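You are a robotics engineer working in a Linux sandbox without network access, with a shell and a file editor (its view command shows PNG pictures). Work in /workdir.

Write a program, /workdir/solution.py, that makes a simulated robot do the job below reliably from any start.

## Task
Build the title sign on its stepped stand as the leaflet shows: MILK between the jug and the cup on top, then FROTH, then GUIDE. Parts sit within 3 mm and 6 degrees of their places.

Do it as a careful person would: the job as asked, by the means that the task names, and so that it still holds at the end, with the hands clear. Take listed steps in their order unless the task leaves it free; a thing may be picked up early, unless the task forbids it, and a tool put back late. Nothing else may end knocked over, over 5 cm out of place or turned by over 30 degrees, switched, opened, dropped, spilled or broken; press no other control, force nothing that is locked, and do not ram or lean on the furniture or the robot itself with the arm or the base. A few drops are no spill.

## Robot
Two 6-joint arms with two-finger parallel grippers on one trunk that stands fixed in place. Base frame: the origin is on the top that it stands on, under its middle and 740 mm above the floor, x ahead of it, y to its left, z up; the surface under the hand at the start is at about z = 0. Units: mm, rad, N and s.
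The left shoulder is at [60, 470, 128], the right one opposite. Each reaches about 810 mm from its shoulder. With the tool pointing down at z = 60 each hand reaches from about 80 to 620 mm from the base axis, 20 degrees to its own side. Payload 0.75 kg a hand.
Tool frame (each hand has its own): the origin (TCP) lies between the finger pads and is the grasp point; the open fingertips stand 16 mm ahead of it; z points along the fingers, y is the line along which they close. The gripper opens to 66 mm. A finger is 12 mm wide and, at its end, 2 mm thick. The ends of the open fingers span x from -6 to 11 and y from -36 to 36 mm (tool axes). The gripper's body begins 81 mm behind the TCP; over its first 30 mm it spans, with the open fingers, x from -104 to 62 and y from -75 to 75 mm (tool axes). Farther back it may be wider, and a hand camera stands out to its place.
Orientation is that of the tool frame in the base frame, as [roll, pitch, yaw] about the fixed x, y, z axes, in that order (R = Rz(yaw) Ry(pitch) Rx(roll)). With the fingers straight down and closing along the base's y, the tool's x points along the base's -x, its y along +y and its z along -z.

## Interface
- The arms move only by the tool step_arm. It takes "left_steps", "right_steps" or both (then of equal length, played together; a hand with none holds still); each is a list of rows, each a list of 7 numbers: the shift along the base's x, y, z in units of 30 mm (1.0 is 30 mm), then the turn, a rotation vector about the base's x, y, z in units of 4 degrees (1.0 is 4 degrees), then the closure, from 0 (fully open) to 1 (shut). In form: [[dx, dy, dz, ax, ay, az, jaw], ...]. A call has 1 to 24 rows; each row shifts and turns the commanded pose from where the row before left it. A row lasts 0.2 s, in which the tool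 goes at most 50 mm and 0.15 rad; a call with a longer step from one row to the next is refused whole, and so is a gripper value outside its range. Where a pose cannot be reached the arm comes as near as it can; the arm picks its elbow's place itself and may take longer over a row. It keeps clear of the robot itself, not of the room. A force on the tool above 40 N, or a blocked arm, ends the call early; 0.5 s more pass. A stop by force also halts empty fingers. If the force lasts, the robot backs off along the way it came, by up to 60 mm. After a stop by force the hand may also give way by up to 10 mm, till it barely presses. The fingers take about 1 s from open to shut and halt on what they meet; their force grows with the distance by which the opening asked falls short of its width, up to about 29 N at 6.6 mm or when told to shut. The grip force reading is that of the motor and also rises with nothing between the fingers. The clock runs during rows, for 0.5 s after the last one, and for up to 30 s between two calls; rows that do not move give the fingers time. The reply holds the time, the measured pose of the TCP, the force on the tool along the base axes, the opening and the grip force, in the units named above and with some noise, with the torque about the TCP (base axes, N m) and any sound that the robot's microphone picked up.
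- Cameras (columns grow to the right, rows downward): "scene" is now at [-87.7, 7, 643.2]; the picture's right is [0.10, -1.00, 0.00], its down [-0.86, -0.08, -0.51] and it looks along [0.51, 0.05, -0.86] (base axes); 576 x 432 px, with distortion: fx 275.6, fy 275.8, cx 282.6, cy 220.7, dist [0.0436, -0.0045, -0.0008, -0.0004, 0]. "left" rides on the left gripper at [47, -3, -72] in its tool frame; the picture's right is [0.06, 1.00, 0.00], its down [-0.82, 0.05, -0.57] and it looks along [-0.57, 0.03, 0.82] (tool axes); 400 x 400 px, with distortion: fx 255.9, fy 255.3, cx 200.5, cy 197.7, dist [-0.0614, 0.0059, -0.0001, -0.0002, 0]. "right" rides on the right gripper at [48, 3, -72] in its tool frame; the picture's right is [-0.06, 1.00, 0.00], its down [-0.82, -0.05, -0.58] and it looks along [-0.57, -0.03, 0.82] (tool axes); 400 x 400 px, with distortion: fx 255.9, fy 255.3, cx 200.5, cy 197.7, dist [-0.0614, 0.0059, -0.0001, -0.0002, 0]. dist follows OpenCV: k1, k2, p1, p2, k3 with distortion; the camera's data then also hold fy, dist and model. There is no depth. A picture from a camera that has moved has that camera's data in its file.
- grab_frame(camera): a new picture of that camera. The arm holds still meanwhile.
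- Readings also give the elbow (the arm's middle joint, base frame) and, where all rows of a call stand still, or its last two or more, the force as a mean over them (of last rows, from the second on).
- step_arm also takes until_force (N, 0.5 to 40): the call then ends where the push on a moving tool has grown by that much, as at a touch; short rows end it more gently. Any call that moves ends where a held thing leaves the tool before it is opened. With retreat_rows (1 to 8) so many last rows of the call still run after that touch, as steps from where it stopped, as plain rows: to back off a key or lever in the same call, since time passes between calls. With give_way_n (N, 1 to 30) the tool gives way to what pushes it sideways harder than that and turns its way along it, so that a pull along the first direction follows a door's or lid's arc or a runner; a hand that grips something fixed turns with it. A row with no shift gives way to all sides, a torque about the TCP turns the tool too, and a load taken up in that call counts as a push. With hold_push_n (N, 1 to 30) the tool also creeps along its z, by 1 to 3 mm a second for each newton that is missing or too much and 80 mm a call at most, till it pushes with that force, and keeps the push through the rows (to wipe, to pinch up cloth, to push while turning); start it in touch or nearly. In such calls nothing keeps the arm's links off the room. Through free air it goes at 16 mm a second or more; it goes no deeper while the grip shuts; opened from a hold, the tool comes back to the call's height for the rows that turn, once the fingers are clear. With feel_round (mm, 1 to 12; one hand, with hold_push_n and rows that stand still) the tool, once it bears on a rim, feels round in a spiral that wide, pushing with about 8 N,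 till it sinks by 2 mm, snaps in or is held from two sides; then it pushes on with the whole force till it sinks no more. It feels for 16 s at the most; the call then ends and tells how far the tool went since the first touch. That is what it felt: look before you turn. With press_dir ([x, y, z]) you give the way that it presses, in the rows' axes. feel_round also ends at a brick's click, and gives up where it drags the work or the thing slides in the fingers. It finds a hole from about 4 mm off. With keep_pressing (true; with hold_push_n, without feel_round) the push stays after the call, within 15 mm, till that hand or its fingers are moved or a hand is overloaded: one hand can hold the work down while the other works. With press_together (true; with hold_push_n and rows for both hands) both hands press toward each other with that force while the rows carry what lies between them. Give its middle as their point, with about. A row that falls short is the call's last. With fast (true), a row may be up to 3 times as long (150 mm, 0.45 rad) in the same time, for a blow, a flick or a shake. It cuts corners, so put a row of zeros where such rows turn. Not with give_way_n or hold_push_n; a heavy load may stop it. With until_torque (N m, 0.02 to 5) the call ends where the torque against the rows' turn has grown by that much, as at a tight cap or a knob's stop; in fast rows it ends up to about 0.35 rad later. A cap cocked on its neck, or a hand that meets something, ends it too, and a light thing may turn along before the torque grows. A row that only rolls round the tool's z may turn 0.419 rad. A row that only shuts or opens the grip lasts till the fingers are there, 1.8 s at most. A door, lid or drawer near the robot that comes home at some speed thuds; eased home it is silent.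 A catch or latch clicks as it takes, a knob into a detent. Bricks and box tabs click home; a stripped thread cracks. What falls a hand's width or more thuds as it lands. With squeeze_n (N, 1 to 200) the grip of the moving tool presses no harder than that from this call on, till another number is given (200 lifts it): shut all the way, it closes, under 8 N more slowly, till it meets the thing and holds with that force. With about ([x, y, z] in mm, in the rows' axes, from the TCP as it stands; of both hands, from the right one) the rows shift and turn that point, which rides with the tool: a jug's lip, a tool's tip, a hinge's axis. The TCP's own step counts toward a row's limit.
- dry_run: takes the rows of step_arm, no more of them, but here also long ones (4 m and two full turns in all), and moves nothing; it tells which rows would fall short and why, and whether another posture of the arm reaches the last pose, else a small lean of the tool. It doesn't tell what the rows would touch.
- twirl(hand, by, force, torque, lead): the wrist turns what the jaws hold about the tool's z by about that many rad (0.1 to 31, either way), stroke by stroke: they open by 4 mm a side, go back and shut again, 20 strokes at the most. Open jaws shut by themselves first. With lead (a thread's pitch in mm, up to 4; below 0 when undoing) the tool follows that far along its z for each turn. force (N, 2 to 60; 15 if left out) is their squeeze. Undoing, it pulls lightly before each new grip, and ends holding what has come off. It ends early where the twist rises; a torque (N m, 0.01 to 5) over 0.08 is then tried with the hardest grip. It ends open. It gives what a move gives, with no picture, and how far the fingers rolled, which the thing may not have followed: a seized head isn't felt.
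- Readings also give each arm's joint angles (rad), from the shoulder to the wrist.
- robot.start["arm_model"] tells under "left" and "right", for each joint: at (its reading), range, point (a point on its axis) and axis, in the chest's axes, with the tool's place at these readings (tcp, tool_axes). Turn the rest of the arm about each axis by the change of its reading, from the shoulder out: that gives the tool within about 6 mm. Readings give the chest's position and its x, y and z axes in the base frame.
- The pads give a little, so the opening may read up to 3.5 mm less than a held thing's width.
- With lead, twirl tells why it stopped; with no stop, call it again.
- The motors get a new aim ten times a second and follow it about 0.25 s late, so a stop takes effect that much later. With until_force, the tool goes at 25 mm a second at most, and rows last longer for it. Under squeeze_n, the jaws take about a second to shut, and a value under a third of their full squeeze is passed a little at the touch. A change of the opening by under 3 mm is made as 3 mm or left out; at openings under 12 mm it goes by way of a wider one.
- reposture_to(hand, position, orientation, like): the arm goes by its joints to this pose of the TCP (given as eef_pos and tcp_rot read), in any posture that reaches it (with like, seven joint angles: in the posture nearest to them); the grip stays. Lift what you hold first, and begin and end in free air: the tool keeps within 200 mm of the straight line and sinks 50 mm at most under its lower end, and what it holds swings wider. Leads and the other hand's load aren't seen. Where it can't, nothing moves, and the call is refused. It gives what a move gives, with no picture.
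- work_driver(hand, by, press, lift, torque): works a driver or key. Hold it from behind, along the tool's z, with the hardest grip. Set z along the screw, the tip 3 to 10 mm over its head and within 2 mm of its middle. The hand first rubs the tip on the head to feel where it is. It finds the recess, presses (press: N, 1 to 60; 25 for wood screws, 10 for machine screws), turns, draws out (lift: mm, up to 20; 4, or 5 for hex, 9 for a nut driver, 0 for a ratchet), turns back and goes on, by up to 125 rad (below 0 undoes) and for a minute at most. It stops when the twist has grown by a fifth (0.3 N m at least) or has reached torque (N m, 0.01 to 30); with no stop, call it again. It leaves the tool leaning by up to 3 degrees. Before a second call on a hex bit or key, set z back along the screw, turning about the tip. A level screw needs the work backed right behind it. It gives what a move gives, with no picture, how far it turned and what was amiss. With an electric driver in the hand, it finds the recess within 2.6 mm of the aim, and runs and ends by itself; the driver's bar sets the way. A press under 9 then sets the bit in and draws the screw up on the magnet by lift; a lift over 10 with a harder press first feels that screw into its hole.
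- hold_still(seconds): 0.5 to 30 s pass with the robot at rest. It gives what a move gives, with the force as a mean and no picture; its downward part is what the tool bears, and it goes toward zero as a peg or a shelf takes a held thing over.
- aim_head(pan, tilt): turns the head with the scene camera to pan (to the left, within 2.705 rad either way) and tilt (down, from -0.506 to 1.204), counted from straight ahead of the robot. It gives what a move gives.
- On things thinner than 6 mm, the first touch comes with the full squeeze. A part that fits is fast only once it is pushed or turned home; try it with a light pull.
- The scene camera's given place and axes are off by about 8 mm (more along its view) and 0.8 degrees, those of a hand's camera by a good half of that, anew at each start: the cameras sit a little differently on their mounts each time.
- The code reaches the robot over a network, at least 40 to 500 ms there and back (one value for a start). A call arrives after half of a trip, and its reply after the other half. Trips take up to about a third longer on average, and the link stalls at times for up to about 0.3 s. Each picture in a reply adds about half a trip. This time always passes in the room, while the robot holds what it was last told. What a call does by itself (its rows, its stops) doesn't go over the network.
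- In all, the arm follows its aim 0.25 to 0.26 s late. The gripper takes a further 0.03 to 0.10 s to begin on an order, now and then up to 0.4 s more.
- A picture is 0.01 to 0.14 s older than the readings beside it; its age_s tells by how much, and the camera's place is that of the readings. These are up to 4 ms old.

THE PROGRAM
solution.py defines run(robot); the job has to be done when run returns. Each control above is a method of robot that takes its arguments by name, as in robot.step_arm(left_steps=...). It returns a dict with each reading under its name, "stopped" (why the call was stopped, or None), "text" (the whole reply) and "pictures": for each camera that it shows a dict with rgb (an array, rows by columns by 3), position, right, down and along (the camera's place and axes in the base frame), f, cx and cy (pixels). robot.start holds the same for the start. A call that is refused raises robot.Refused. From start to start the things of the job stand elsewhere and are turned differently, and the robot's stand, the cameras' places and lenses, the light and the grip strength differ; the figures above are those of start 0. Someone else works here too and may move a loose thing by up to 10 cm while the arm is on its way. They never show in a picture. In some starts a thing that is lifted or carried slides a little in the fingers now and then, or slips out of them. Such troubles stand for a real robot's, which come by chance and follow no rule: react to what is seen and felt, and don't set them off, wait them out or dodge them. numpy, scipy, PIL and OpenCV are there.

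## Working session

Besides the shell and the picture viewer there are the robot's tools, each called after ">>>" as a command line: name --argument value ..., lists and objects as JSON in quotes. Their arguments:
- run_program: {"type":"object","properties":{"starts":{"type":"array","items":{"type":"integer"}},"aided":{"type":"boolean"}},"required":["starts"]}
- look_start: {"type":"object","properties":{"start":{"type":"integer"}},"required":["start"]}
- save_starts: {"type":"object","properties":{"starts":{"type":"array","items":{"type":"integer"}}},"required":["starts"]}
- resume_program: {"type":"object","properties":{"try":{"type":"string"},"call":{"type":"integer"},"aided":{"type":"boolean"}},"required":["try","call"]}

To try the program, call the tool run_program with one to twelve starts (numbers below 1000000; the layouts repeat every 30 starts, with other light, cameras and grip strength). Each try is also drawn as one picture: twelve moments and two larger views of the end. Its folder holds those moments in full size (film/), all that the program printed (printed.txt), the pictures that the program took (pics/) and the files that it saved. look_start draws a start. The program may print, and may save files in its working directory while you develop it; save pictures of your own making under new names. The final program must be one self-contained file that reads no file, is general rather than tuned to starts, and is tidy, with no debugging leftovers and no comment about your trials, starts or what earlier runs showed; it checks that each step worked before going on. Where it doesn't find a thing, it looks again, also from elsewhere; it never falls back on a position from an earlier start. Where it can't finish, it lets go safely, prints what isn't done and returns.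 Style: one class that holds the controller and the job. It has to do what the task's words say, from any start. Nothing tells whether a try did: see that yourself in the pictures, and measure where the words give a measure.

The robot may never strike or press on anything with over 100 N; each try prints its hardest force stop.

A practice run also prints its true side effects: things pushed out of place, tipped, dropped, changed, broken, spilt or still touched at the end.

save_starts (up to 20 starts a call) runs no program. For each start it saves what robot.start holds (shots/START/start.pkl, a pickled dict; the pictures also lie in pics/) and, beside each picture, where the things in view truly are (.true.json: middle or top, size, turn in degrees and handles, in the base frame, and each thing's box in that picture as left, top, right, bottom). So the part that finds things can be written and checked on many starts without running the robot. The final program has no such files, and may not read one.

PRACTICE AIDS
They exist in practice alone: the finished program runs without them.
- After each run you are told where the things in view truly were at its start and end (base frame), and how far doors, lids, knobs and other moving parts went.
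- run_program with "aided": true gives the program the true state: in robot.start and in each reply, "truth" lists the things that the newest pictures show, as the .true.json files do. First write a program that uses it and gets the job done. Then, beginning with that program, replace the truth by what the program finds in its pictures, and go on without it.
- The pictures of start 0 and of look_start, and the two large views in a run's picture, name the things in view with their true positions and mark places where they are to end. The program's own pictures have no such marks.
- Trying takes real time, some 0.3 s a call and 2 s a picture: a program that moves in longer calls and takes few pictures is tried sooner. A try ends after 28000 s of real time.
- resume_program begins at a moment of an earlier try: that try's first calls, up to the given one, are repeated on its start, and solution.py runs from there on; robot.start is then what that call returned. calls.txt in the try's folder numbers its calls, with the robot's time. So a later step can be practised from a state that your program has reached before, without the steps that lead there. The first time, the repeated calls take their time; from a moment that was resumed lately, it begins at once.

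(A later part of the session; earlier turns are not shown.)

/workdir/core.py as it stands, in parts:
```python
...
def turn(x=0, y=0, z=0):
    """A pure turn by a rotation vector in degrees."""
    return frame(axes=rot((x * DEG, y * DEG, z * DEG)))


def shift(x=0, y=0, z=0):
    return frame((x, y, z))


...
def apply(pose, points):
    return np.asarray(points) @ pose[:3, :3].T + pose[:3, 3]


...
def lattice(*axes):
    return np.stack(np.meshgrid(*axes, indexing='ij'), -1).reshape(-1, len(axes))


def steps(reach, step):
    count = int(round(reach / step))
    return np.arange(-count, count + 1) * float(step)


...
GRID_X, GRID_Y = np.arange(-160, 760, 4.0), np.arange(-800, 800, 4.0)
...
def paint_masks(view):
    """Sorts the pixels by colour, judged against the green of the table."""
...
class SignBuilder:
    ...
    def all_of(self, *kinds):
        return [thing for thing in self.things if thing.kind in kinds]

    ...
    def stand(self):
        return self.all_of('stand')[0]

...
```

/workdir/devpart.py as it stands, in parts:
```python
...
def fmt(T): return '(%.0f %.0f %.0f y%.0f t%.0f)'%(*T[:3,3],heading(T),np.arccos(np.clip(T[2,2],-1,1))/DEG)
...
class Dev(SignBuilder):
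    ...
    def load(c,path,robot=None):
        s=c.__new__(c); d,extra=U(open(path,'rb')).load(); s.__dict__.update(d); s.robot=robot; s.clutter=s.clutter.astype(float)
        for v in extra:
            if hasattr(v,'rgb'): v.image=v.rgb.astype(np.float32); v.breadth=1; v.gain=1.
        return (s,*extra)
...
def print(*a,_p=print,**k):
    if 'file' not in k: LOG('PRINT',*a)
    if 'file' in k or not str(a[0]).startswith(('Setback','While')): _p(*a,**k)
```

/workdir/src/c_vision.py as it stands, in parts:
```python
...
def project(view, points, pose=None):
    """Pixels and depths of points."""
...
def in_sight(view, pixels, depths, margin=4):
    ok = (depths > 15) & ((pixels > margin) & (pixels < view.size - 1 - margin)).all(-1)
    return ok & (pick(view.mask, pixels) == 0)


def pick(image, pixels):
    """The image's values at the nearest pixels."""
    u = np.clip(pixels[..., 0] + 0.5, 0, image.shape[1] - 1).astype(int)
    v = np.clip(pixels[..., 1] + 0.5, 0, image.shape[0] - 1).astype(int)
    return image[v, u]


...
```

```bash
cd /workdir && cat src/j_handle.py src/k_job.py devpart.py main_full.py harness.py trk.py
```

```text
    # ------------------------------------------------------------ handling

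    def check(self, arm, thing):
        if not self.confirm(self.look(arm), thing):
            raise Setback('the %s is not where it was' % thing.kind)

    def lose(self, part, place):
        """Takes a part off the map, to be looked for near this place first."""
        self.take_off_map(part)
        self.hints += [Record(paint=paint, place=np.r_[place[:2], 25], merit=2.0)
                       for paint, kinds in PAINTED.items() if part.kind in kinds]

    def offset(self, arm, pose):
        """The held part's pose, seen from the given one."""
        return inv(pose) @ self.tool(arm) @ arm.hold

    def take(self, arm, part, grip):
        """Grips a part and lifts it clear."""
        def aim(distance):
            return frame(distance * approach(grip, part.pose)) @ part.pose @ grip.entry

        arm.grip, arm.opening = grip, grip.width + grip.play
        self.travel(arm, aim(45))
        for distance in (22, 18):
            if not self.confirm(self.look(arm), part):
                self.lose(part, middle(part))
                raise Setback('the %s is not where it was' % part.kind)
            self.settle(arm, aim(distance), 2, tries=2)
        if norm(self.settle(arm, aim(0), 1.2)) > 5:
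            raise Setback('the fingers did not get down around the %s' % part.kind)
        self.set_jaws(arm, 0)
        if abs(arm.width + 0.8 - grip.width) > 2.5:
            self.set_jaws(arm, grip.width + grip.play)
            self.loosen(part, 3, 5)
            raise Setback('the fingers did not close on the %s' % part.kind)
        ideal = inv(grip.pose)
        arm.held, arm.hold = part, nudge(ideal, gap(inv(self.tool(arm)) @ part.pose, ideal) * (1, 0, 1, 0, 1, 0))
        if part.parent is not None:
            self.loosen(list(ancestry(part))[-1], 1, 0.5)
        self.take_off_map(part)
        self.glide(arm, [shift(z=18) @ self.tool(arm), shift(z=45) @ self.tool(arm)])
        self.look(arm)

    def release(self, arm, pose, doubt, parent=None):
        """Lets go of the part at this pose and draws back; returns a view of it."""
        part, arm.held = arm.held, None
        self.put_on_map(part, pose, *doubt, parent)
        self.set_jaws(arm, min(arm.grip.width + OPEN_TO_LEAVE, FULL_OPENING))
        self.glide(arm, [frame(distance * approach(arm.grip, pose)) @ self.tool(arm) for distance in (18, 40)])
        self.set_jaws(arm, max(50, arm.opening))
        return self.look(arm)

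    def set_down(self, arm, pose):
        """Puts the held part down on the table."""
        def aim(height):
            return shift(z=height) @ pose @ inv(arm.hold)

        def miss():
            return gap(self.tool(arm) @ arm.hold, pose)

        part = arm.held
        self.travel(arm, aim(30))
        self.look(arm)
        self.settle(arm, aim(8), 2, arm.hold[:3, 3], 3)
        for depth in (6, 10):
            self.glide(arm, [aim(-depth)], 3, False)
            if miss()[2] > 3 - depth:
                break
        if miss()[2] > 5:
            raise Setback('something is under the %s' % part.kind)
        view = self.release(arm, nudge(pose, miss() * (1, 1, 0, 0, 0, 1)), (2, 2))
        if not self.confirm(view, part):
            self.lose(part, middle(part))
            raise Setback('the %s did not stay as it was put down' % part.kind)

    def put_aside(self):
        """Frees the hand of what it holds, on a bare spot of the table."""
        arm = self.holder
        if arm is None:
            return
        spots = [pose for _, pose in self.free_spots(arm.held, rests_of(arm.held))]
        ways = self.ways(self.resting_cost, [(arm, arm.grip, arm.held, pose) for pose in spots[:600:7]], None)
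        if not ways:
            raise Setback('no room to put the %s down' % arm.held.kind)
        self.set_down(arm, ways[0].pose)

    def come_over(self, arm, aim, support):
        """Brings the held part over its support, looking first from above the whole stand."""
        lowest = apply(aim() @ arm.hold, arm.held.shape.low)[2]
        top = max(apply(thing.pose, thing.shape.high)[2] for thing in self.family(self.stand))
        joints = self.joints(arm, aim())
        high = None if joints is None else self.raised(arm, joints, top + 15 - lowest)
        if high is not None and top > lowest:
            self.travel(arm, self.tool(arm, high))
            self.check(arm, self.stand)
        self.travel(arm, aim())
        self.check(arm, support)

    def insert_piece(self, arm, seat):
        """Dips a corner of the tab into the slot, slides it into the slot's corner and rights it."""
        rail, facing = self.placed[seat[0], None], arm.grip.facing

        def aim(x, y, height, tip=5):
            return (self.seat_poses(seat)[0] @ shift(facing * x, -y, height + TAB) @ tipped(facing, tip)
                    @ inv(arm.hold))

        def standing_out():
            return self.offset(arm, self.seat_poses(seat)[0])[2, 3]

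        self.come_over(arm, lambda: aim(-1.5, -1.5, 22), rail)
        for _ in range(4):
            self.glide(arm, [aim(-1.5, -1.5, 5)])
            self.check(arm, rail)
            self.settle(arm, aim(-1.5, -1.5, 4), 0.8, apply(arm.hold, (0, 0, -TAB)))
            self.glide(arm, [aim(-1.5, -1.5, -3), aim(2.5, 2.5, -4), aim(2, 2, -8, 3)], 3, False)
            for radius in (2, 4):
                if standing_out() > TAB - 3:
                    self.glide(arm, [aim(x, y, -6, 3) for x, y in circle(radius)], 3, False)
            if standing_out() <= TAB - 3:
                self.glide(arm, [aim(0, 0, -TAB - 2, 0)], 3, False)
                if standing_out() > 1:
                    self.glide(arm, [aim(x, y, -TAB - 5, 0) for x, y in circle(1.5) + [(0, 0)]], 3, False)
                self.look(arm)
                if standing_out() < 2:
                    return self.release(arm, self.seat_poses(seat)[0], IN_SLOT, rail)
            self.glide(arm, [shift(z=TAB + 6 - standing_out()) @ self.tool(arm)], 6)
        raise Setback('the %s does not go into its slot' % arm.held.kind)

    def seat_rail(self, arm, seat, goal):
        """Lowers the rail on to its pegs and rubs it round till both holes have dropped over them."""
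        stand, way_round = self.stand, turn(z=180 * (goal[:3, 0] @ self.stand.pose[:3, 0] < 0))

        def aim(x, y, height, yaw=0.0, roll=4):
            return (self.seat_poses(seat)[0] @ shift(x, y, height) @ turn(x=roll * (seat[0] > 0), z=yaw)
                    @ way_round @ inv(arm.hold))

        def heights():
            return apply(self.offset(arm, self.seat_poses(seat)[0]), [(-PEG_X, 0, 0), (PEG_X, 0, 0)])[:, 2]

        self.come_over(arm, lambda: aim(0, 0, 36), stand)
        for _ in range(4):
            self.glide(arm, [aim(0, 0, 19)])
            self.check(arm, stand)
            self.settle(arm, aim(0, 0, 18), 0.8, arm.hold[:3, 3])
            self.glide(arm, [aim(0, 0, 5)], 3, False)
            for radius in (1.5, 3, 4.5, 3, 1.5):
                if heights().mean() < 2.5:
                    break
                depth = heights().mean() - 7
                self.glide(arm, [aim(x, y, depth, 0.4 * (-1) ** i) for i, (x, y) in enumerate(circle(radius))],
                           3, False)
            self.glide(arm, [aim(0, 0, max(heights().mean() - 6, -3), roll=2)], 3, False)
            self.look(arm)
            if heights().max() < 4:
                return self.release(arm, self.seat_poses(seat)[0] @ way_round, ON_PEGS, stand)
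            self.glide(arm, [shift(z=19 - heights().min()) @ self.tool(arm)], 6)
            self.look(arm)
        raise Setback('the rail does not go over its pegs')

    def misfit(self, view, seat):
        """Fits a placed part freely; returns its score, its pose and whether that is off its seat."""
        part = self.placed[seat]
        others = [thing for thing in self.things if thing is not part]
        doubt = spread(part.pose, 2, (2, 1, 1) if is_rail(part) else 3)
        _, score, pose = best_fit(view, make_thing(part.kind, part.pose), others,
                                  [shift(z=height) @ part.pose for height in (0, 4, 8, 12)], doubt)
        goal = min(self.seat_poses(seat), key=lambda goal: apart(goal, pose)[1])
        return score, pose, norm(gap(pose, goal) / np.r_[3, 3, 4.5, [6 * DEG] * 3]) > 1

    # ------------------------------------------------------------ the job

    @property
    def holder(self):
        return next((arm for arm in self.arms if arm.held), None)

    def spare(self, seat):
        return [part for part in self.all_of(kind_for(seat)) if not among(part, self.placed.values())]

    def survey(self):
        self.head_survey()
        for arm in self.arms:
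            self.calibrate(arm)
        self.find_pieces()

    def fill(self, seat):
        """Brings a part to a seat, by way of the table if the grip has to change."""
        if self.holder and self.holder.held.kind != kind_for(seat):
            self.put_aside()
        if not self.holder and not self.spare(seat):
            self.head_survey() if seat[1] is None else self.find_pieces()
            if not self.spare(seat):
                raise Setback('the %s cannot be found' % kind_for(seat))
        for _ in range(4):
            move = self.plan(seat)
            arm, part, grip = move.start.arm, move.start.part, move.start.grip
            self.failures.update([(seat, arm.name, grip.facing), (seat, arm.name, id(grip))])
            if not arm.held:
                self.take(arm, part, grip)
            if move.final:
                view = self.seat_rail(arm, seat, move.goal) if seat[1] is None else self.insert_piece(arm, seat)
                self.placed[seat] = part
                return self.accept(seat, [view])
            self.set_down(arm, move.goal)
            self.failures.subtract([(seat, arm.name, grip.facing), (seat, arm.name, id(grip))])
        raise Setback('no good grip on the %s' % kind_for(seat))

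    def accept(self, seat, views):
        """Keeps a part as placed only if the views show it in its seat."""
        part = self.placed[seat]
        score, pose, off = max((self.misfit(view, seat) for view in views), key=lambda result: result[0])
        if score < SEEN:
            self.lose(part, middle(part))
            raise Setback('the %s is not to be seen in its place' % part.kind)
        if off:
            del self.placed[seat]
            self.put_on_map(part, pose, (1, 1, 1), (1, 1, 1), part.parent)
            raise Setback('the %s does not sit right' % part.kind)

    def recover(self):
        """Draws the hands up and looks the table over again."""
        for arm in self.arms:
            above = None if arm.parked else self.raised(arm, arm.joints, 40)
            if above is not None:
                self.follow(arm, [above], 12)
        self.head_survey()

    def persist(self, step, *arguments, tries=6):
        """Runs a step, and again after each setback; tells whether it got done."""
        for attempt in range(tries):
            try:
                if attempt:
                    self.recover()
                step(*arguments)
                return True
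            except Setback as setback:
                print('Setback:', setback)
        return False

    def review(self):
        """Looks at the sign from the front with both hands; a piece that isn't right counts as not placed."""
        self.head_survey()
        views = []
        for arm, x in product(self.arms, (70, 0)):
            views.append(self.look_at(apply(self.stand.pose, (-x * arm.side, 0, 95)), 210,
                                      heading(self.stand.pose) + 90 - 20 * arm.side, 42, [arm]))
        for seat in [seat for seat in self.placed if seat[1] is not None]:
            try:
                self.accept(seat, views)
            except Setback as setback:
                print('Setback:', setback)

    def build(self):
        if self.persist(self.survey):
            for _ in range(3):
                before = len(self.placed)
                for seat in SEATS:
                    if seat not in self.placed and (seat[1] is None or (seat[0], None) in self.placed):
                        self.persist(self.fill, seat)
                progress = len(self.placed) > before
                self.persist(self.put_aside, tries=3)
                self.persist(self.review, tries=2)
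                if len(self.placed) == len(SEATS) or not progress:
                    break
        self.persist(self.park, *self.arms, tries=3)
        undone = [kind_for(seat) for seat in SEATS if seat not in self.placed]
        print('Not in place: ' + ', '.join(undone) if undone else 'The sign is built.')

# ======================= development only
import os, json, pickle, time, io, sys, traceback
np.set_printoptions(precision=2,suppress=True,linewidth=220)
def draw(view,things,scale=2,blockers=None):
    im=cv2.resize(view.rgb[:,:,::-1].copy(),None,fx=scale,fy=scale,interpolation=cv2.INTER_CUBIC)
    if things:
        e=visible_edges(view,things,blockers or things)
        for p,o in zip(e.pixels,e.owner):
            cv2.circle(im,tuple(int(x) for x in np.round(((p+.5)*scale-.5)*4)),3,(255,0,255) if things[o].parent is view else (0,0,255),-1,cv2.LINE_AA,2)
    return np.ascontiguousarray(im[::-1,::-1]) if view.size[0]==400 else im
def grid(ims,cols,out='/workdir/tmp/a.png'):
    ims=list(ims)
    while len(ims)%cols: ims.append(ims[0]*0)
    cv2.imwrite(out,np.vstack([np.hstack(ims[i:i+cols]) for i in range(0,len(ims),cols)]))
_gf=grips_for
def grips_for(k):
    gs=_gf(k)
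    if not hasattr(gs[0],'key'):
        for i,g in enumerate(gs): g.key=(k,i)
    return gs
class P(pickle.Pickler):
    def persistent_id(s,o):
        if type(o) is Record:
            for k,v in SHAPES.items():
                if v is o: return ('shape',k)
            if hasattr(o,'facing'):
                if hasattr(o,'key'): return ('grip',)+o.key
class U(pickle.Unpickler):
    def persistent_load(s,p): return SHAPES[p[1]] if p[0]=='shape' else grips_for(p[1])[p[2]]
def fmt(T): return '(%.0f %.0f %.0f y%.0f t%.0f)'%(*T[:3,3],heading(T),np.arccos(np.clip(T[2,2],-1,1))/DEG)
def g6(a,b): g=gap(inv(b)@a,np.eye(4)); return np.r_[g[:3],g[3:]/DEG].round(1)
class Link:
    def __init__(s,robot): s.r=robot; s.start=robot.start; s.Refused=robot.Refused; s.calls=0; s.time=0
    def __getattr__(s,name):
        def call(**k):
            s.calls+=1; r=getattr(s.r,name)(**k); s.time=r.get('time',s.time)
            if r.get('stopped'): LOG('STOP call',s.calls,r['stopped'][:150])
            return r
        return call
def LOG(*a):
    with open('log.txt','a') as f: print(*a,file=f)
class Dev(SignBuilder):
    n=0; pending=None
    def dump(s,name,*extra):
        d={k:v for k,v in s.__dict__.items() if k not in('robot','pending')}; d['clutter']=s.clutter.astype(np.uint16)
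        keep=[(v,v.image,v.edge_maps) for v in list(extra)+[a.held.parent for a in s.arms if a.held and a.held.parent] if hasattr(v,'image')]
        for v,_,_ in keep: v.image=v.edge_maps=None
        with open(name+'.pkl','wb') as f: P(f).dump((d,extra))
        for v,a,b in keep: v.image=a; v.edge_maps=b
    @classmethod
    def load(c,path,robot=None):
        s=c.__new__(c); d,extra=U(open(path,'rb')).load(); s.__dict__.update(d); s.robot=robot; s.clutter=s.clutter.astype(float)
        for v in extra:
            if hasattr(v,'rgb'): v.image=v.rgb.astype(np.float32); v.breadth=1; v.gain=1.
        return (s,*extra)
    def save(s,view,name=''):
        im=draw(view,s.things+view.riders); cv2.putText(im,'%d %s'%(view.n,name),(5,24),0,.8,(0,255,255),2)
        cv2.imwrite('d%03d.jpg'%view.n,im,[1,85])
    def snap(s,arm):
        v=super().snap(arm); v.n=s.n; s.n+=1; s.dump('v%03d'%v.n,v); return v
    def absorb(s,v):
        first=not hasattr(v,'p0')
        if not hasattr(v,'n'): v.n=s.n; s.n+=1; s.dump('v%03d'%v.n,v)
        if first: v.p0=v.pose
        super().absorb(v); th=s.showing(v); name=[f.name for f in traceback.extract_stack() if f.name not in('absorb','look','look_at','head_view')][-1]
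        if th:
            sc,c=agreement(v,th,s.things+v.riders)
            if first or v.arm: LOG('  view',v.n,v.arm.name[0] if v.arm else 'h',name,'c%d t%.0f'%(s.robot.calls,s.robot.time),'sc %.2f'%(sc@c/c.sum()),g6(v.pose,v.p0),'low:',*['%s %.2f/%d'%(t.kind,a,b) for t,a,b in zip(th,sc,c) if a<.5 and b>25])
        v.name=name; s.save(v,name)
    def track_held(s,v):
        h=v.arm.hold; sc=super().track_held(v); LOG('     held %.2f'%sc,g6(v.arm.hold,h)); s.save(v,getattr(v,'name','')); return sc
    def confirm(s,v,t):
        F=s.family(s.stand) if among(s.stand,ancestry(t)) and t.kind not in GLYPHS else [t]; a=s.score(v,*F); r=super().confirm(v,t); LOG('     confirm',t.kind,'%.2f -> %.2f'%(a,s.score(v,*F)),'own %.2f'%s.score(v,t)); s.save(v,'confirm '+t.kind); return r
    def identify(s,v,g):
        r=super().identify(v,g); LOG('     identify',*['%s %.0f %.2f %s;'%(k,e,sc,fmt(p)) for e,sc,p,k in r[:4]]); return r
    def inspect(s,lead):
        LOG(' inspect',lead.paint,lead.place.round(),'%.1f'%lead.merit); return super().inspect(lead)
    def put_on_map(s,t,pose,*a,**k):
        if t.state is None: LOG('     + %s %s'%(t.kind,fmt(pose)))
        return super().put_on_map(t,pose,*a,**k)
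    def o6(s,arm,pose): g=gap(s.offset(arm,pose),np.eye(4)); return np.r_[g[:3],g[3:]/DEG].round(1)
    goal=None
    def plan(s,seat):
        t0=time.process_time(); s.dump('plan%03d'%s.n); m=super().plan(seat); g=m.start.grip
        LOG('PLAN c%d t%.0f'%(s.robot.calls,s.robot.time),seat,kind_for(seat),m.start.arm.name,'final' if m.final else 'spot '+fmt(m.goal),'cost %.1f f%d lean %.0f at'%(m.cost,g.facing,np.arccos(-g.entry[2,2])/DEG),apply(g.pose,FINGERTIP).round(),'cpu %.1f'%(time.process_time()-t0)); s.seat=seat; return m
    def settle(s,arm,pose,*a,**k):
        c=s.robot.calls; m=super().settle(arm,pose,*a,**k); LOG('     settle',m.round(1),s.robot.calls-c); return m
    def glide(s,arm,poses,pace=12.,free=True):
        super().glide(arm,poses,pace,free)
        if not free and arm.held:
            G=min(s.seat_poses(s.seat),key=lambda p:apart(p,s.tool(arm)@arm.hold)[1]) if s.goal is None else s.goal
            a=gap(inv(G)@poses[-1]@arm.hold,np.eye(4)); LOG('     press%d'%len(poses),a[:3].round(1),'->',s.o6(arm,G))
    def set_jaws(s,arm,o):
        super().set_jaws(arm,o)
        if o==0: LOG('     shut',arm.width)
    def set_down(s,arm,pose):
        s.goal=pose
        try: super().set_down(arm,pose)
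        finally: s.goal=None
    def misfit(s,v,seat):
        r=super().misfit(v,seat); G=min(s.seat_poses(seat),key=lambda p:apart(p,r[1])[1]); LOG('     misfit',kind_for(seat),'%.2f'%r[0],g6(r[1],G),r[2]); return r
def print(*a,_p=print,**k):
    if 'file' not in k: LOG('PRINT',*a)
    if 'file' in k or not str(a[0]).startswith(('Setback','While')): _p(*a,**k)
def run(robot):
    s=Dev(Link(robot))
    try: s.build()
    except Exception: print(traceback.format_exc()[-900:])
    s.dump('end'); print('t',s.robot.time,'calls',s.robot.calls,'views',s.n,'cpu %.0f'%time.process_time())
from core import *
import core
exec(open('/workdir/devpart.py').read())
core.grips_for=grips_for
import glob,types
def kind_of(name):
    if name.startswith('letter'): return name[-1].upper()
    for k,v in (('jug','jug'),('cup picture','cup'),('five-slot','rail5'),('six-slot','rail6'),('sign stand','stand'),('rack','rack')):
        if k in name: return v
def truth_things(items):
    out=[]
    for t in items:
        k=kind_of(t['name'])
        if not k or t['size'][0] not in(34,280,284,188): continue
        c=np.array(t['centre']); R=turn(z=t['yaw'])@turn(x=t['tilt'] if t['tilt']>60 else 0)
        if k in GLYPHS: P=frame(c)@R@shift(z=(11-t['size'][2]/2))
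        else: P=level(c[0],c[1],t['foot_top_z'][0],t['yaw'])
        out.append((k,P))
    return out
def seed(n):
    st=pickle.load(open('/workdir/shots/%d/start.pkl'%n,'rb')); s=Dev(types.SimpleNamespace(start=st,calls=0,time=0,dry_run=lambda **k:{'text':''})); seen=[]
    for f in glob.glob('/workdir/shots/%d/pics/*.true.json'%n):
        d=json.load(open(f))
        for k,P in truth_things(d['things']):
            if all(apart(P,Q)[0]>3 for _,Q in seen): seen.append((k,P))
    for names in ('DEFGHIIK','LMO_TU__'):
        k,P=next((k,P) for k,P in seen if k in names and k!='I' and len(k)==1)
        R=P@inv(shift(*RACK_SEATS[names.index(k)],20)); R[2,3]=0
        seen.append(('rack',R))
        for k,q in zip(names.replace('O_','OR' if not any(k=='R' for k,_ in seen) and n%3 else 'O_'),RACK_SEATS):
            if k!='_' and all(apart(R@shift(*q,20),Q)[0]>8 for _,Q in seen): seen.append((k,R@shift(*q,20)))
    for k,P in seen: SignBuilder.put_on_map(s,make_thing(k,P),P,1,1)
    v=make_view(st['pictures']['scene']); sc,P=s.locate_leaflet(v); SignBuilder.put_on_map(s,make_thing('leaflet',P),P,1,1)
    return s,v
PAR=dict(off=.15,jump=6,lat=1.5,down=5,ang=3,pang=10,p0=.7,a0=1.5,w=1.,br=1,gain=1)
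for a in sys.argv[1:]:
    if '=' in a: k,x=a.split('='); PAR[k]=float(x)
def carried(cov,lever):
    J=np.eye(6); J[:3,3:]=np.cross(lever,np.eye(3)); return J@cov@J.T
def track(s,view,pressed):
    P=PAR; arm=view.arm; view.breadth=P['br']; view.gain=P['gain']
    part,tool=arm.held,view.pose@inv(arm.mount)
    expected,pad=tool@arm.hold,tool@frame(FINGERTIP-(0,0,4))
    doubt=carried(spread(tool,(P['p0'],0.5,P['p0']),(1,P['a0'],1)),expected[:3,3]-pad[:3,3])
    down=-unit(UP-tool[:3,1]*tool[2,1]); best=(-np.inf,)
    for drop,angle in [(d,0) for d in (0,2,4,6,8,10,13,-3)]+list(product((0,4) if not pressed else (0,),(-20,-16,-12,-8,-4,4,8,12,16,20) if pressed else (-14,-7,7,14))):
        part.pose=frame(drop*down)@pad@turn(y=angle)@inv(pad)@expected
        fit(view,[part],s.things+[part],[part],doubt,(3,2,2))
        (score,),(count,)=agreement(view,[part],s.things+[part])
        moved=gap(part.pose@inv(expected)@pad,pad); d=moved[:3]@down; lat=moved[:3]@np.cross(down,tool[:3,1]); a=moved[3:]@tool[:3,1]/DEG
        odd=np.hypot(np.hypot(lat/P['lat'],a/P['pang' if pressed else 'ang']),d/(P['down'] if d>0 and not pressed else P['lat']))
        ev=(score-P['off'])*count-P['w']*(P['jump']*(drop!=0 or angle!=0)/2+3*odd)
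        if ev>best[0]: best=ev,score*count/(count+5),part.pose
    part.pose=best[2]; arm.hold=inv(tool)@part.pose
    return best[1]
```

View /workdir/start0/pics/000_scene.png

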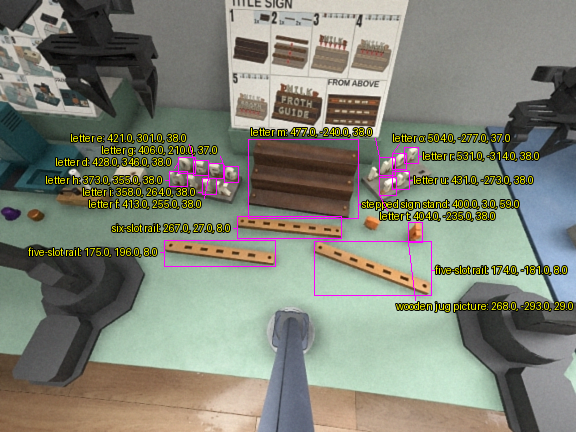

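```bash
cd /workdir && cat t32.py t22.py st.py hj.py dd.py hv.py ev_held.py; ls runs; ls runs/018_start24 | head -5; du -sh runs; df -h . | tail -1
```

```text
from harness import *
os.chdir('/workdir/tmp')
def far_edge(views):
    cells=lattice(np.arange(300,1000,4.),GRID_Y[::3],[0]); bare=np.zeros(len(cells),bool)
    for v in views:
        m=paint_masks(v); px,d=project(v,cells); b=cv2.erode((m['green']|m['blue']).astype(np.uint8),np.ones((3,3)))
        bare|=(pick(b,px)>0)&in_sight(v,px,d)
    return cells,bare
ims=[]
for st in (24,1,11,7,10,0):
    run='/workdir/runs/018_start%d/'%st
    vs=[]
    for i in range(3):
        s,v=Dev.load(run+'v%03d.pkl'%i); vs.append(v)
    s=Dev.load(run+'end.pkl')[0]; L=s.all_of('leaflet')[0]
    print(st,'leaflet',fmt(L.pose),'stand',fmt(s.stand.pose))
    cells,bare=far_edge(vs); im=(bare.reshape(-1,len(GRID_Y[::3]))*255).astype(np.uint8)[::-1,::-1]
    im=cv2.cvtColor(cv2.resize(im,(400,175),interpolation=0),cv2.COLOR_GRAY2BGR)
    for p in apply(L.pose,[(-220,-8,0),(220,-8,0),(220,175,0),(-220,175,0)]): cv2.circle(im,(int((800-p[1])/4),int((1000-p[0])/4)),2,(0,0,255),-1)
    ims.append(im)
grid(ims,2)
s,v=Dev.load('/workdir/runs/018_start24/v319.pkl'); s.robot=types.SimpleNamespace(calls=0,time=0)
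print(s.tool(s.arms[0])[:3,3])
for i in (118,119,120,139,140,141,285,286,287):
    s,v=Dev.load('/workdir/runs/018_start24/v%03d.pkl'%i); print(i,[s.tool(a)[:3,3].round() for a in s.arms])
from harness import *
os.chdir('/workdir/tmp')
def go(s,arm,pose,name,msg):
    for o in s.arms:
        if o is not arm: o.joints=s.joints(o,shift(230,470*o.side,300)@DOWN)
    j=s.joints(arm,pose)
    try: s.route(arm,j)
    except Setback: msg.append('[noway %s]'%name)
    arm.joints=j
for n in map(int,sys.argv[1:]):
    s,v=seed(n); msg=[]; t0=time.time(); rel=0
    for seat in SEATS:
        k=kind_for(seat)
        if not s.spare(seat): msg.append(k+'?'); continue
        for _ in range(4):
            try: m=s.plan(seat)
            except (Setback,KeyError) as e: msg.append(k+'!!!'); break
            a,p,g=m.start.arm,m.start.part,m.start.grip
            a.opening=a.width=g.width+g.play; go(s,a,frame(45*approach(g,p.pose))@p.pose@g.entry,'pick',msg)
            a.held,a.hold,a.grip=p,inv(g.pose),g; a.opening=a.width=g.width; s.take_off_map(p); go(s,a,shift(z=35)@m.goal@g.pose,'put',msg)
            a.held=None; s.put_on_map(p,m.goal,1,1,s.stand if m.final else None)
            if not m.final: msg.append('%s>%s%.0f%s'%(k,a.name[0],m.cost,'' if g.facing else 'e')); rel+=1
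            else:
                s.placed[seat]=p
                if m.cost>9: msg.append('%s=%s%.0f'%(k,a.name[0],m.cost))
                break
    print(n,'%.0fs'%(time.time()-t0),'relays',rel,*msg,flush=True)
"""compact per-part summary of a run's log: st.py RUNGLOB [filter]"""
import sys,glob,re
for d in sorted(glob.glob('/workdir/runs/'+sys.argv[1])):
    print('==',d.split('/')[-1]); cur=None; out=[]; view=0
    for l in open(d+'/log.txt'):
        w=l.split()
        if not w: continue
        if w[0]=='view': view=w[1]
        if w[0]=='PLAN':
            m=re.match(r'PLAN (c\d+) t\d+ \(.*?\) (\S+) (\S)\S+ (final|spot)(.*) cost (\S+) f(\S+) lean (\S+)',l)
            out.append('%s v%s %s %s%s f%s/%s:'%(m[1],view,m[2],m[3],'' if m[4]=='final' else ' SPOT',m[7],m[8]))
        elif not out: out.append('')
        elif w[0]=='confirm' and float(w[4])<.55: out[-1]+=' ?%s%s@%s'%(w[1][:2],w[4][1:],view)
        elif w[0]=='held' and float(w[1])<.55: out[-1]+=' ?held%s@%s'%(w[1][1:],view)
        elif w[0].startswith('press'): out[-1]+=' %s%.0f'%('' if w[0] in('press1','press3') else 'o',float(l.split('->')[1].replace('[',' ').replace(']',' ').split()[2]))
        elif w[0]=='misfit': out[-1]+=' =%s%s'%(w[2][1:],' OFF@'+view if w[-1]=='True' else '')
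        elif w[0]=='PRINT': out[-1]+=' !'+' '.join(w[2:9])+'@'+str(view)
        elif w[0]=='STOP': out[-1]+=' STOP'+w[2]
    for o in out:
        if len(sys.argv)<3 or re.search(sys.argv[2],o): print(o[:230])
import sys,glob,re,numpy as np
for d in sorted(glob.glob('/workdir/runs/'+sys.argv[1])):
    out=[]; k=''; 
    for l in open(d+'/log.txt'):
        w=l.split()
        if not w: continue
        if w[0]=='view': view,name=w[1],w[3]
        if w[0]=='PLAN':
            m=re.match(r'PLAN (c\d+) t\d+ \(.*?\) (\S+) .* f(\S+) lean (\S+)',l); k=m[2]; last=''
        if w[0].startswith('press'): last='P'
        if w[0]=='held':
            v=np.array(l.split('[')[1].split(']')[0].split(),float)
            if np.hypot(v[0],v[2])>2.5 or abs(v[4])>4: out.append('%s%s@%s%s(%.0f,%.0f,%.0f° %s)'%(k,last,view,name[0],v[0],v[2],v[4],w[1][1:]))
            last=''
        if 'left the tool' in l: out.append('DROP %s@%s'%(k,view))
    print(d.split('/')[-1][4:],*out)
"""dd.py cols size RUN:idx,idx ...  (prefix r = raw picture)"""
import sys,cv2,glob
from harness import *
sz=int(sys.argv[2]); ims=[]
for a in sys.argv[3:]:
    r,idx=a.split(':'); run=glob.glob('/workdir/runs/'+r)[0]
    for i in idx.split(','):
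        if i[0]=='r':
            s,v=Dev.load(f'{run}/v{int(i[1:]):03d}.pkl'); im=draw(v,[])
        else: im=cv2.imread(f'{run}/d{int(i):03d}.jpg')
        ims.append(cv2.resize(im,(sz,sz),interpolation=cv2.INTER_AREA))
grid(ims,int(sys.argv[1]))
"""hv.py cols RUN:idx,... crop of held part: raw | overlay (after)"""
import sys,cv2,glob
from harness import *
ims=[]
for a in sys.argv[2:]:
    r,idx=a.split(':'); run=glob.glob('/workdir/runs/'+r)[0]
    for i in idx.split(','):
        s,v=Dev.load(f'{run}/v{int(i):03d}.pkl'); raw=draw(v,v.riders)[330:720,325:475].copy(); o=cv2.imread(f'{run}/d{int(i):03d}.jpg')[330:720,325:475]
        cv2.putText(raw,i,(3,20),0,.7,(0,255,255),2); ims.append(np.hstack([raw,o,o[:,:4]*0]))
grid(ims,int(sys.argv[1]))
from harness import *
import multiprocessing as mp
os.chdir('/workdir/tmp')
exec(open('/workdir/trk.py').read())
Q=sum((pickle.load(open('/workdir/tmp/held_%s.pkl'%x,'rb')) for x in 'ab'),[])
Q=[q for q in Q if q['run'].split('start')[1] not in('10','11','27','28')]
def err(h,t): E=inv(t)@h; return np.r_[(apply(E,(0,0,-TAB))-(0,0,-TAB))[[0,2]],gap(E,np.eye(4))[4]/DEG]
def one(q):
    cv2.setNumThreads(1); L=[Dev.load(q['run']+'/v%03d.pkl'%i) for i,p in q['views'] if not p]; L=[x for x in L if x[1].arm and x[1].arm.held]
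    s,v=L[0]; h0=v.arm.hold; track(s,v,False); h1=v.arm.hold
    s,v=L[-1]; v.arm.hold=h1; sc=track(s,v,False); h2=v.arm.hold
    rs=np.random.RandomState(v.n); tool=v.pose@inv(v.arm.mount); pv=tool@frame(FINGERTIP-(0,0,4))
    v.arm.hold=inv(tool)@shift(z=rs.uniform(2,9))@pv@turn(y=rs.randn()*1.5)@inv(pv)@tool@h1; track(s,v,False); e3=err(v.arm.hold,h1)
    v.arm.hold=inv(tool)@pv@turn(y=rs.uniform(-15,15))@inv(pv)@tool@h1; track(s,v,True); e4=err(v.arm.hold,h1)
    return err(h1,h0),err(h2,h1),e3,e4,sc
with mp.Pool(2) as p: R=p.map(one,Q)
print(sys.argv[1:],end=' ')
for k,n in enumerate(('first','still','slide','press')):
    e=np.array([r[k] for r in R]); print(n,np.percentile(abs(e),90,axis=0).round(1),((abs(e)>(3,3,6)).any(1)).sum(),end=' | ')
print(len(R),np.sort([r[4] for r in R])[:3])
if '-s' in sys.argv:
  for q,r in zip(Q,R):
    if any((abs(e)>(3,3,6)).any() for e in r[:4]): print(q['run'][-7:],q['kind'],[i for i,p in q['views'] if not p][-1],*[e.round() for e in r[:4]])
002_start1
004_start0
005_start0
006_start31
006_start36
007_start0
007_start31
008_start0
008_start31
009_start0
010_start0
010_start11
011_start0
011_start1
011_start2
012_start11
013_start0
013_start11
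014_start2
015_start10
015_start24
016_start0
016_start1
016_start11
017_start0
018_start0
018_start1
018_start10
018_start11
018_start12
018_start2
018_start23
018_start24
018_start27
018_start28
018_start4
018_start7
019_start24
calls.txt
d000.jpg
d001.jpg
d002.jpg
d003.jpg
7.0G	runs
/dev/vda        252G  8.5G   73G  11% /
```

```bash
cd /workdir && cp -r src tmp/src_018 && cat > t33.py <<'EOF'
from harness import *
os.chdir('/workdir/tmp')
def far_edge(views):
    cells=lattice(np.arange(450,1000,4.),GRID_Y[::3],[0]); bare=np.zeros(len(cells),bool)
    for v in views:
        m=paint_masks(v); px,d=project(v,cells)
        bare|=pick(m['green']|m['blue'],px)&in_sight(v,px,d)
    best=(-1e9,)
    for yaw in steps(15,1):
        depth=apply(turn(z=-yaw),cells[bare])[:,0]
        counts=np.cumsum(np.bincount((depth//4).astype(int).clip(0),minlength=300))
        step=2*counts[8:-8]-counts[:-16]-counts[16:]
        best=max(best,(step.max(),yaw,4*(step.argmax()+9)))
    return best
for st in (24,1,11,7,10,0,2,4,12,23,27,28):
    run='/workdir/runs/018_start%d/'%st
    vs=[]
    for i in range(3):
        s,v=Dev.load(run+'v%03d.pkl'%i); vs.append(v)
    s=Dev.load(run+'end.pkl')[0]; L=s.all_of('leaflet')[0]
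    b=far_edge(vs); W=turn(z=b[1])@shift(x=b[2])
    print(st,'leaflet',fmt(L.pose),'stand',fmt(s.stand.pose),b,'leaflet to wall',apply(inv(W),apply(L.pose,[(-220,175,0),(220,175,0)]))[:,0].round())
EOF
python t33.py
```

```text
24 leaflet (380 57 5 y-93 t1) stand (259 55 -1 y-94 t0) (np.int64(409), np.float64(0.0), np.int64(584)) leaflet to wall [-19. -41.]
1 leaflet (533 -89 7 y-89 t1) stand (428 -96 -1 y-91 t0) (np.int64(413), np.float64(0.0), np.int64(740)) leaflet to wall [-36. -28.]
11 leaflet (478 -41 -2 y-90 t0) stand (370 -30 -1 y-81 t0) (np.int64(399), np.float64(0.0), np.int64(676)) leaflet to wall [-22. -24.]
7 leaflet (527 -90 5 y-90 t0) stand (396 -94 -1 y-89 t0) (np.int64(433), np.float64(1.0), np.int64(728)) leaflet to wall [-25. -31.]
10 leaflet (433 18 6 y-90 t1) stand (310 10 -1 y-93 t1) (np.int64(390), np.float64(-1.0), np.int64(600)) leaflet to wall [ 6. 10.]
0 leaflet (529 8 4 y-90 t0) stand (401 1 -1 y-94 t0) (np.int64(428), np.float64(0.0), np.int64(736)) leaflet to wall [-31. -33.]
2 leaflet (527 -36 5 y-89 t0) stand (406 -21 -1 y-85 t0) (np.int64(422), np.float64(0.0), np.int64(732)) leaflet to wall [-32. -27.]
4 leaflet (529 -92 5 y-90 t0) stand (395 -95 -1 y-96 t0) (np.int64(407), np.float64(-1.0), np.int64(756)) leaflet to wall [-55. -47.]
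12 leaflet (531 -83 5 y-89 t0) stand (409 -96 -1 y-83 t0) (np.int64(401), np.float64(1.0), np.int64(736)) leaflet to wall [-31. -32.]
23 leaflet (527 -91 4 y-90 t0) stand (395 -80 -1 y-84 t0) (np.int64(389), np.float64(-1.0), np.int64(648)) leaflet to wall [50. 61.]
27 leaflet (529 -44 4 y-90 t0) stand (393 -35 -1 y-89 t1) (np.int64(427), np.float64(0.0), np.int64(764)) leaflet to wall [-60. -60.]
28 leaflet (527 11 6 y-90 t0) stand (418 4 -1 y-91 t0) (np.int64(412), np.float64(0.0), np.int64(732)) leaflet to wall [-28. -31.]
```

```bash
cd /workdir && python st.py 018_start1 'cup|jug|!' | head -30; grep -n "cup" runs/018_start1/log.txt | head -20 | cut -c1-200
```

```text
== 018_start1
c276 v77 jug r f1/38: 7 1 =.78 !no way to bring the cup to@85 !no way to bring the cup to@88 !no way to bring the cup to@91 !no way to bring the cup to@94 !no way to bring the cup to@97 !no way to bring the cup to@100
c572 v171 G l f-1/10: ?held.53@175 !out of reach@175
c594 v178 G l f-1/10: !out of reach@178
c600 v181 G l f-1/10: !out of reach@181
c714 v214 cup r f-1/0: STOP717 !the arm was stopped: stopped in row@215
c725 v218 cup r f-1/0: STOP728 !the arm was stopped: stopped in row@219
c736 v222 cup r SPOT f-1/0: STOP738 !the arm was stopped: stopped in row@222
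c747 v225 cup r SPOT f-1/0: STOP749 !the arm was stopped: stopped in row@225 !no way to bring the cup to@228
c763 v231 cup r f1/62: STOP768 !the arm was stopped: stopped in row@232 =.77 =.82 =.80 =.84 =.82 =.84 =.83 =.80 =.79 =.86 =.63 OFF@239 =.82 =.72 =.78 =.80 =.80 =.75 =.81 =.00 =.83 =.65 =.74 =.81 =.83 =.80 =.74 =.81 =.84 =.68 =.83 
34:     identify jug 75 0.73 (247 -262 11 y104 t0); jug 74 0.73 (247 -262 11 y104 t0); cup -13 0.32 (274 -249 6 y110 t90); jug -14 0.26 (288 -257 6 y21 t90);
39:     identify cup 51 0.71 (513 -278 11 y-103 t0); cup 50 0.70 (513 -278 11 y-103 t0); cup 1 0.39 (516 -266 11 y77 t0); cup -5 0.28 (543 -284 6 y71 t90);
41:     identify cup 43 0.66 (513 -278 11 y-103 t0); cup 43 0.65 (513 -278 11 y-103 t0); cup 11 0.49 (521 -290 11 y170 t0); cup 2 0.41 (562 -291 6 y71 t90);
42:     + cup (513 -278 11 y-103 t0)
286:PRINT Setback: no way to bring the cup to its place
290:PRINT Setback: no way to bring the cup to its place
294:PRINT Setback: no way to bring the cup to its place
298:PRINT Setback: no way to bring the cup to its place
302:PRINT Setback: no way to bring the cup to its place
306:PRINT Setback: no way to bring the cup to its place
717:PLAN c714 t1466 (0, 5) cup right final cost 40.1 f-1 lean 0 at [-6.  0. 21.] cpu 1.0
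719:     confirm cup 0.64 -> 0.64 own 0.64
725:PLAN c725 t1494 (0, 5) cup right final cost 55.0 f-1 lean 0 at [-6.  0. 21.] cpu 0.9
727:     confirm cup 0.61 -> 0.61 own 0.61
733:PLAN c736 t1520 (0, 5) cup right spot (215 0 11 y0 t0) cost 66.8 f-1 lean 0 at [-6.  0. 21.] cpu 2.2
739:PLAN c747 t1550 (0, 5) cup right spot (215 0 11 y0 t0) cost 73.5 f-1 lean 0 at [-6.  0. 21.] cpu 2.2
745:PRINT Setback: no way to bring the cup to its place
749:PLAN c763 t1588 (0, 5) cup right final cost 84.9 f1 lean 62 at [-4.  0. 27.] cpu 0.9
751:     confirm cup 0.70 -> 0.70 own 0.70
821:PRINT Not in place: cup
```

```bash
cd /workdir && python dd.py 3 440 018_start1:0,9,10,215,231,232
```

```text
(no output)
```

View /workdir/tmp/a.png

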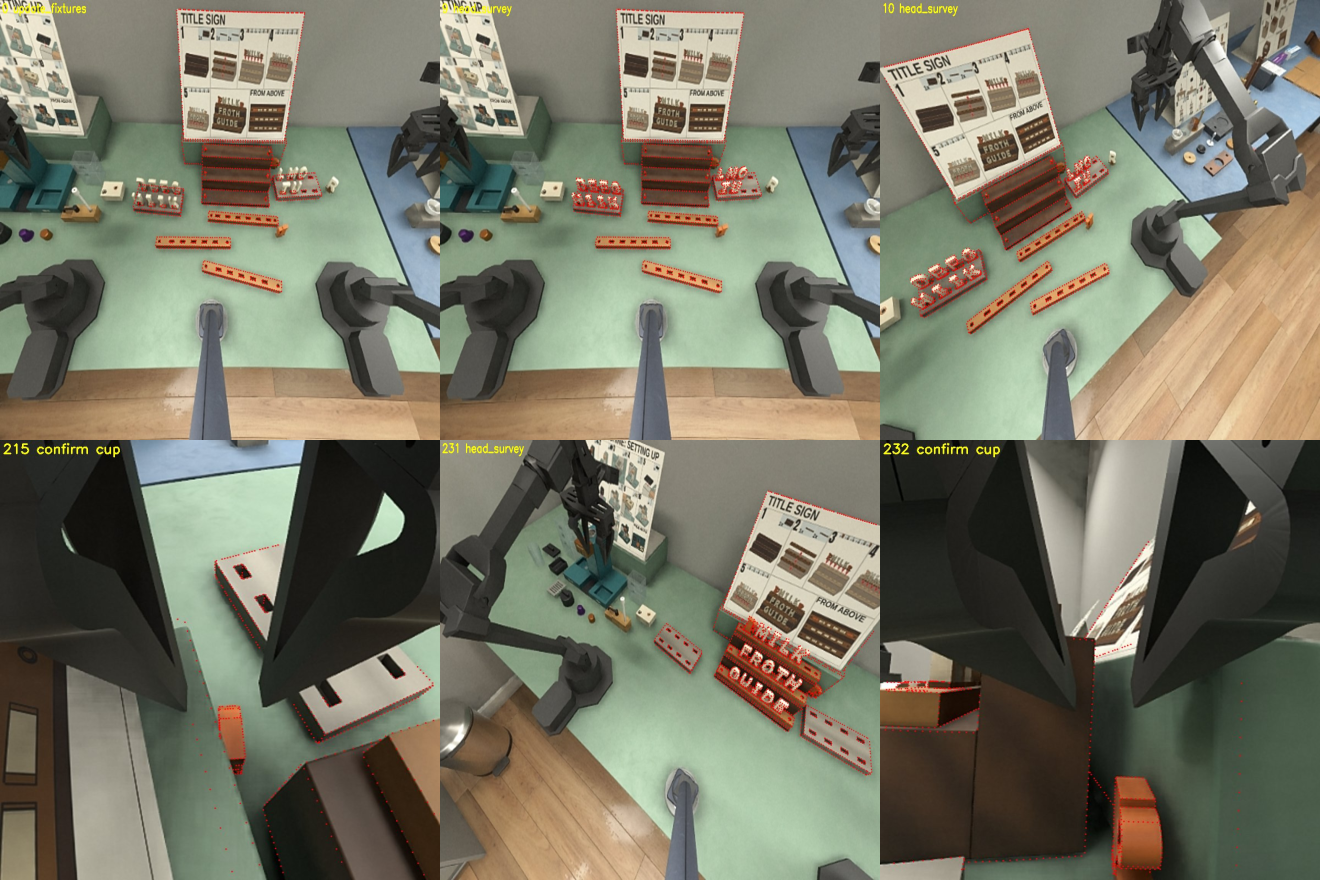

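```bash
cd /workdir && sed -n 30,44p runs/018_start1/log.txt | cut -c1-150; python dd.py 2 640 018_start1:13,14
```

```text
  view 10 h head_survey c27 t75 sc 0.82 [-0.3  0.1  0.5 -0.   0.  -0. ] low:
  view 11 h head_survey c29 t79 sc 0.83 [-0.1 -0.4  0.4  0.   0.  -0.1] low:
 inspect orange [ 250. -265.   25.] 2.7
  view 12 r inspect c31 t84 sc 0.82 [ 0.1  0.3 -0.   0.1  0.2  0.1] low:
     identify jug 75 0.73 (247 -262 11 y104 t0); jug 74 0.73 (247 -262 11 y104 t0); cup -13 0.32 (274 -249 6 y110 t90); jug -14 0.26 (288 -257 6 y21 t
     + jug (247 -262 12 y104 t1)
  view 12 r inspect c31 t84 sc 0.83 [0.1 0.2 0.1 0.1 0.2 0.1] low:
 inspect orange [ 516. -282.   25.] 2.5
  view 13 r inspect c33 t90 sc 0.84 [ 0.1 -0.3  0.3 -0.1 -0.  -0.1] low:
     identify cup 51 0.71 (513 -278 11 y-103 t0); cup 50 0.70 (513 -278 11 y-103 t0); cup 1 0.39 (516 -266 11 y77 t0); cup -5 0.28 (543 -284 6 y71 t90
  view 14 r inspect c35 t94 sc 0.78 [-0.  -0.2  0.2 -0.   0.  -0. ] low: stand 0.50/149
     identify cup 43 0.66 (513 -278 11 y-103 t0); cup 43 0.65 (513 -278 11 y-103 t0); cup 11 0.49 (521 -290 11 y170 t0); cup 2 0.41 (562 -291 6 y71 t9
     + cup (513 -278 11 y-103 t0)
  view 14 r inspect c35 t94 sc 0.76 [ 0.  -0.4  0.4 -0.   0.  -0. ] low:
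 inspect white [ 425. -515.   25.] 2.0
```

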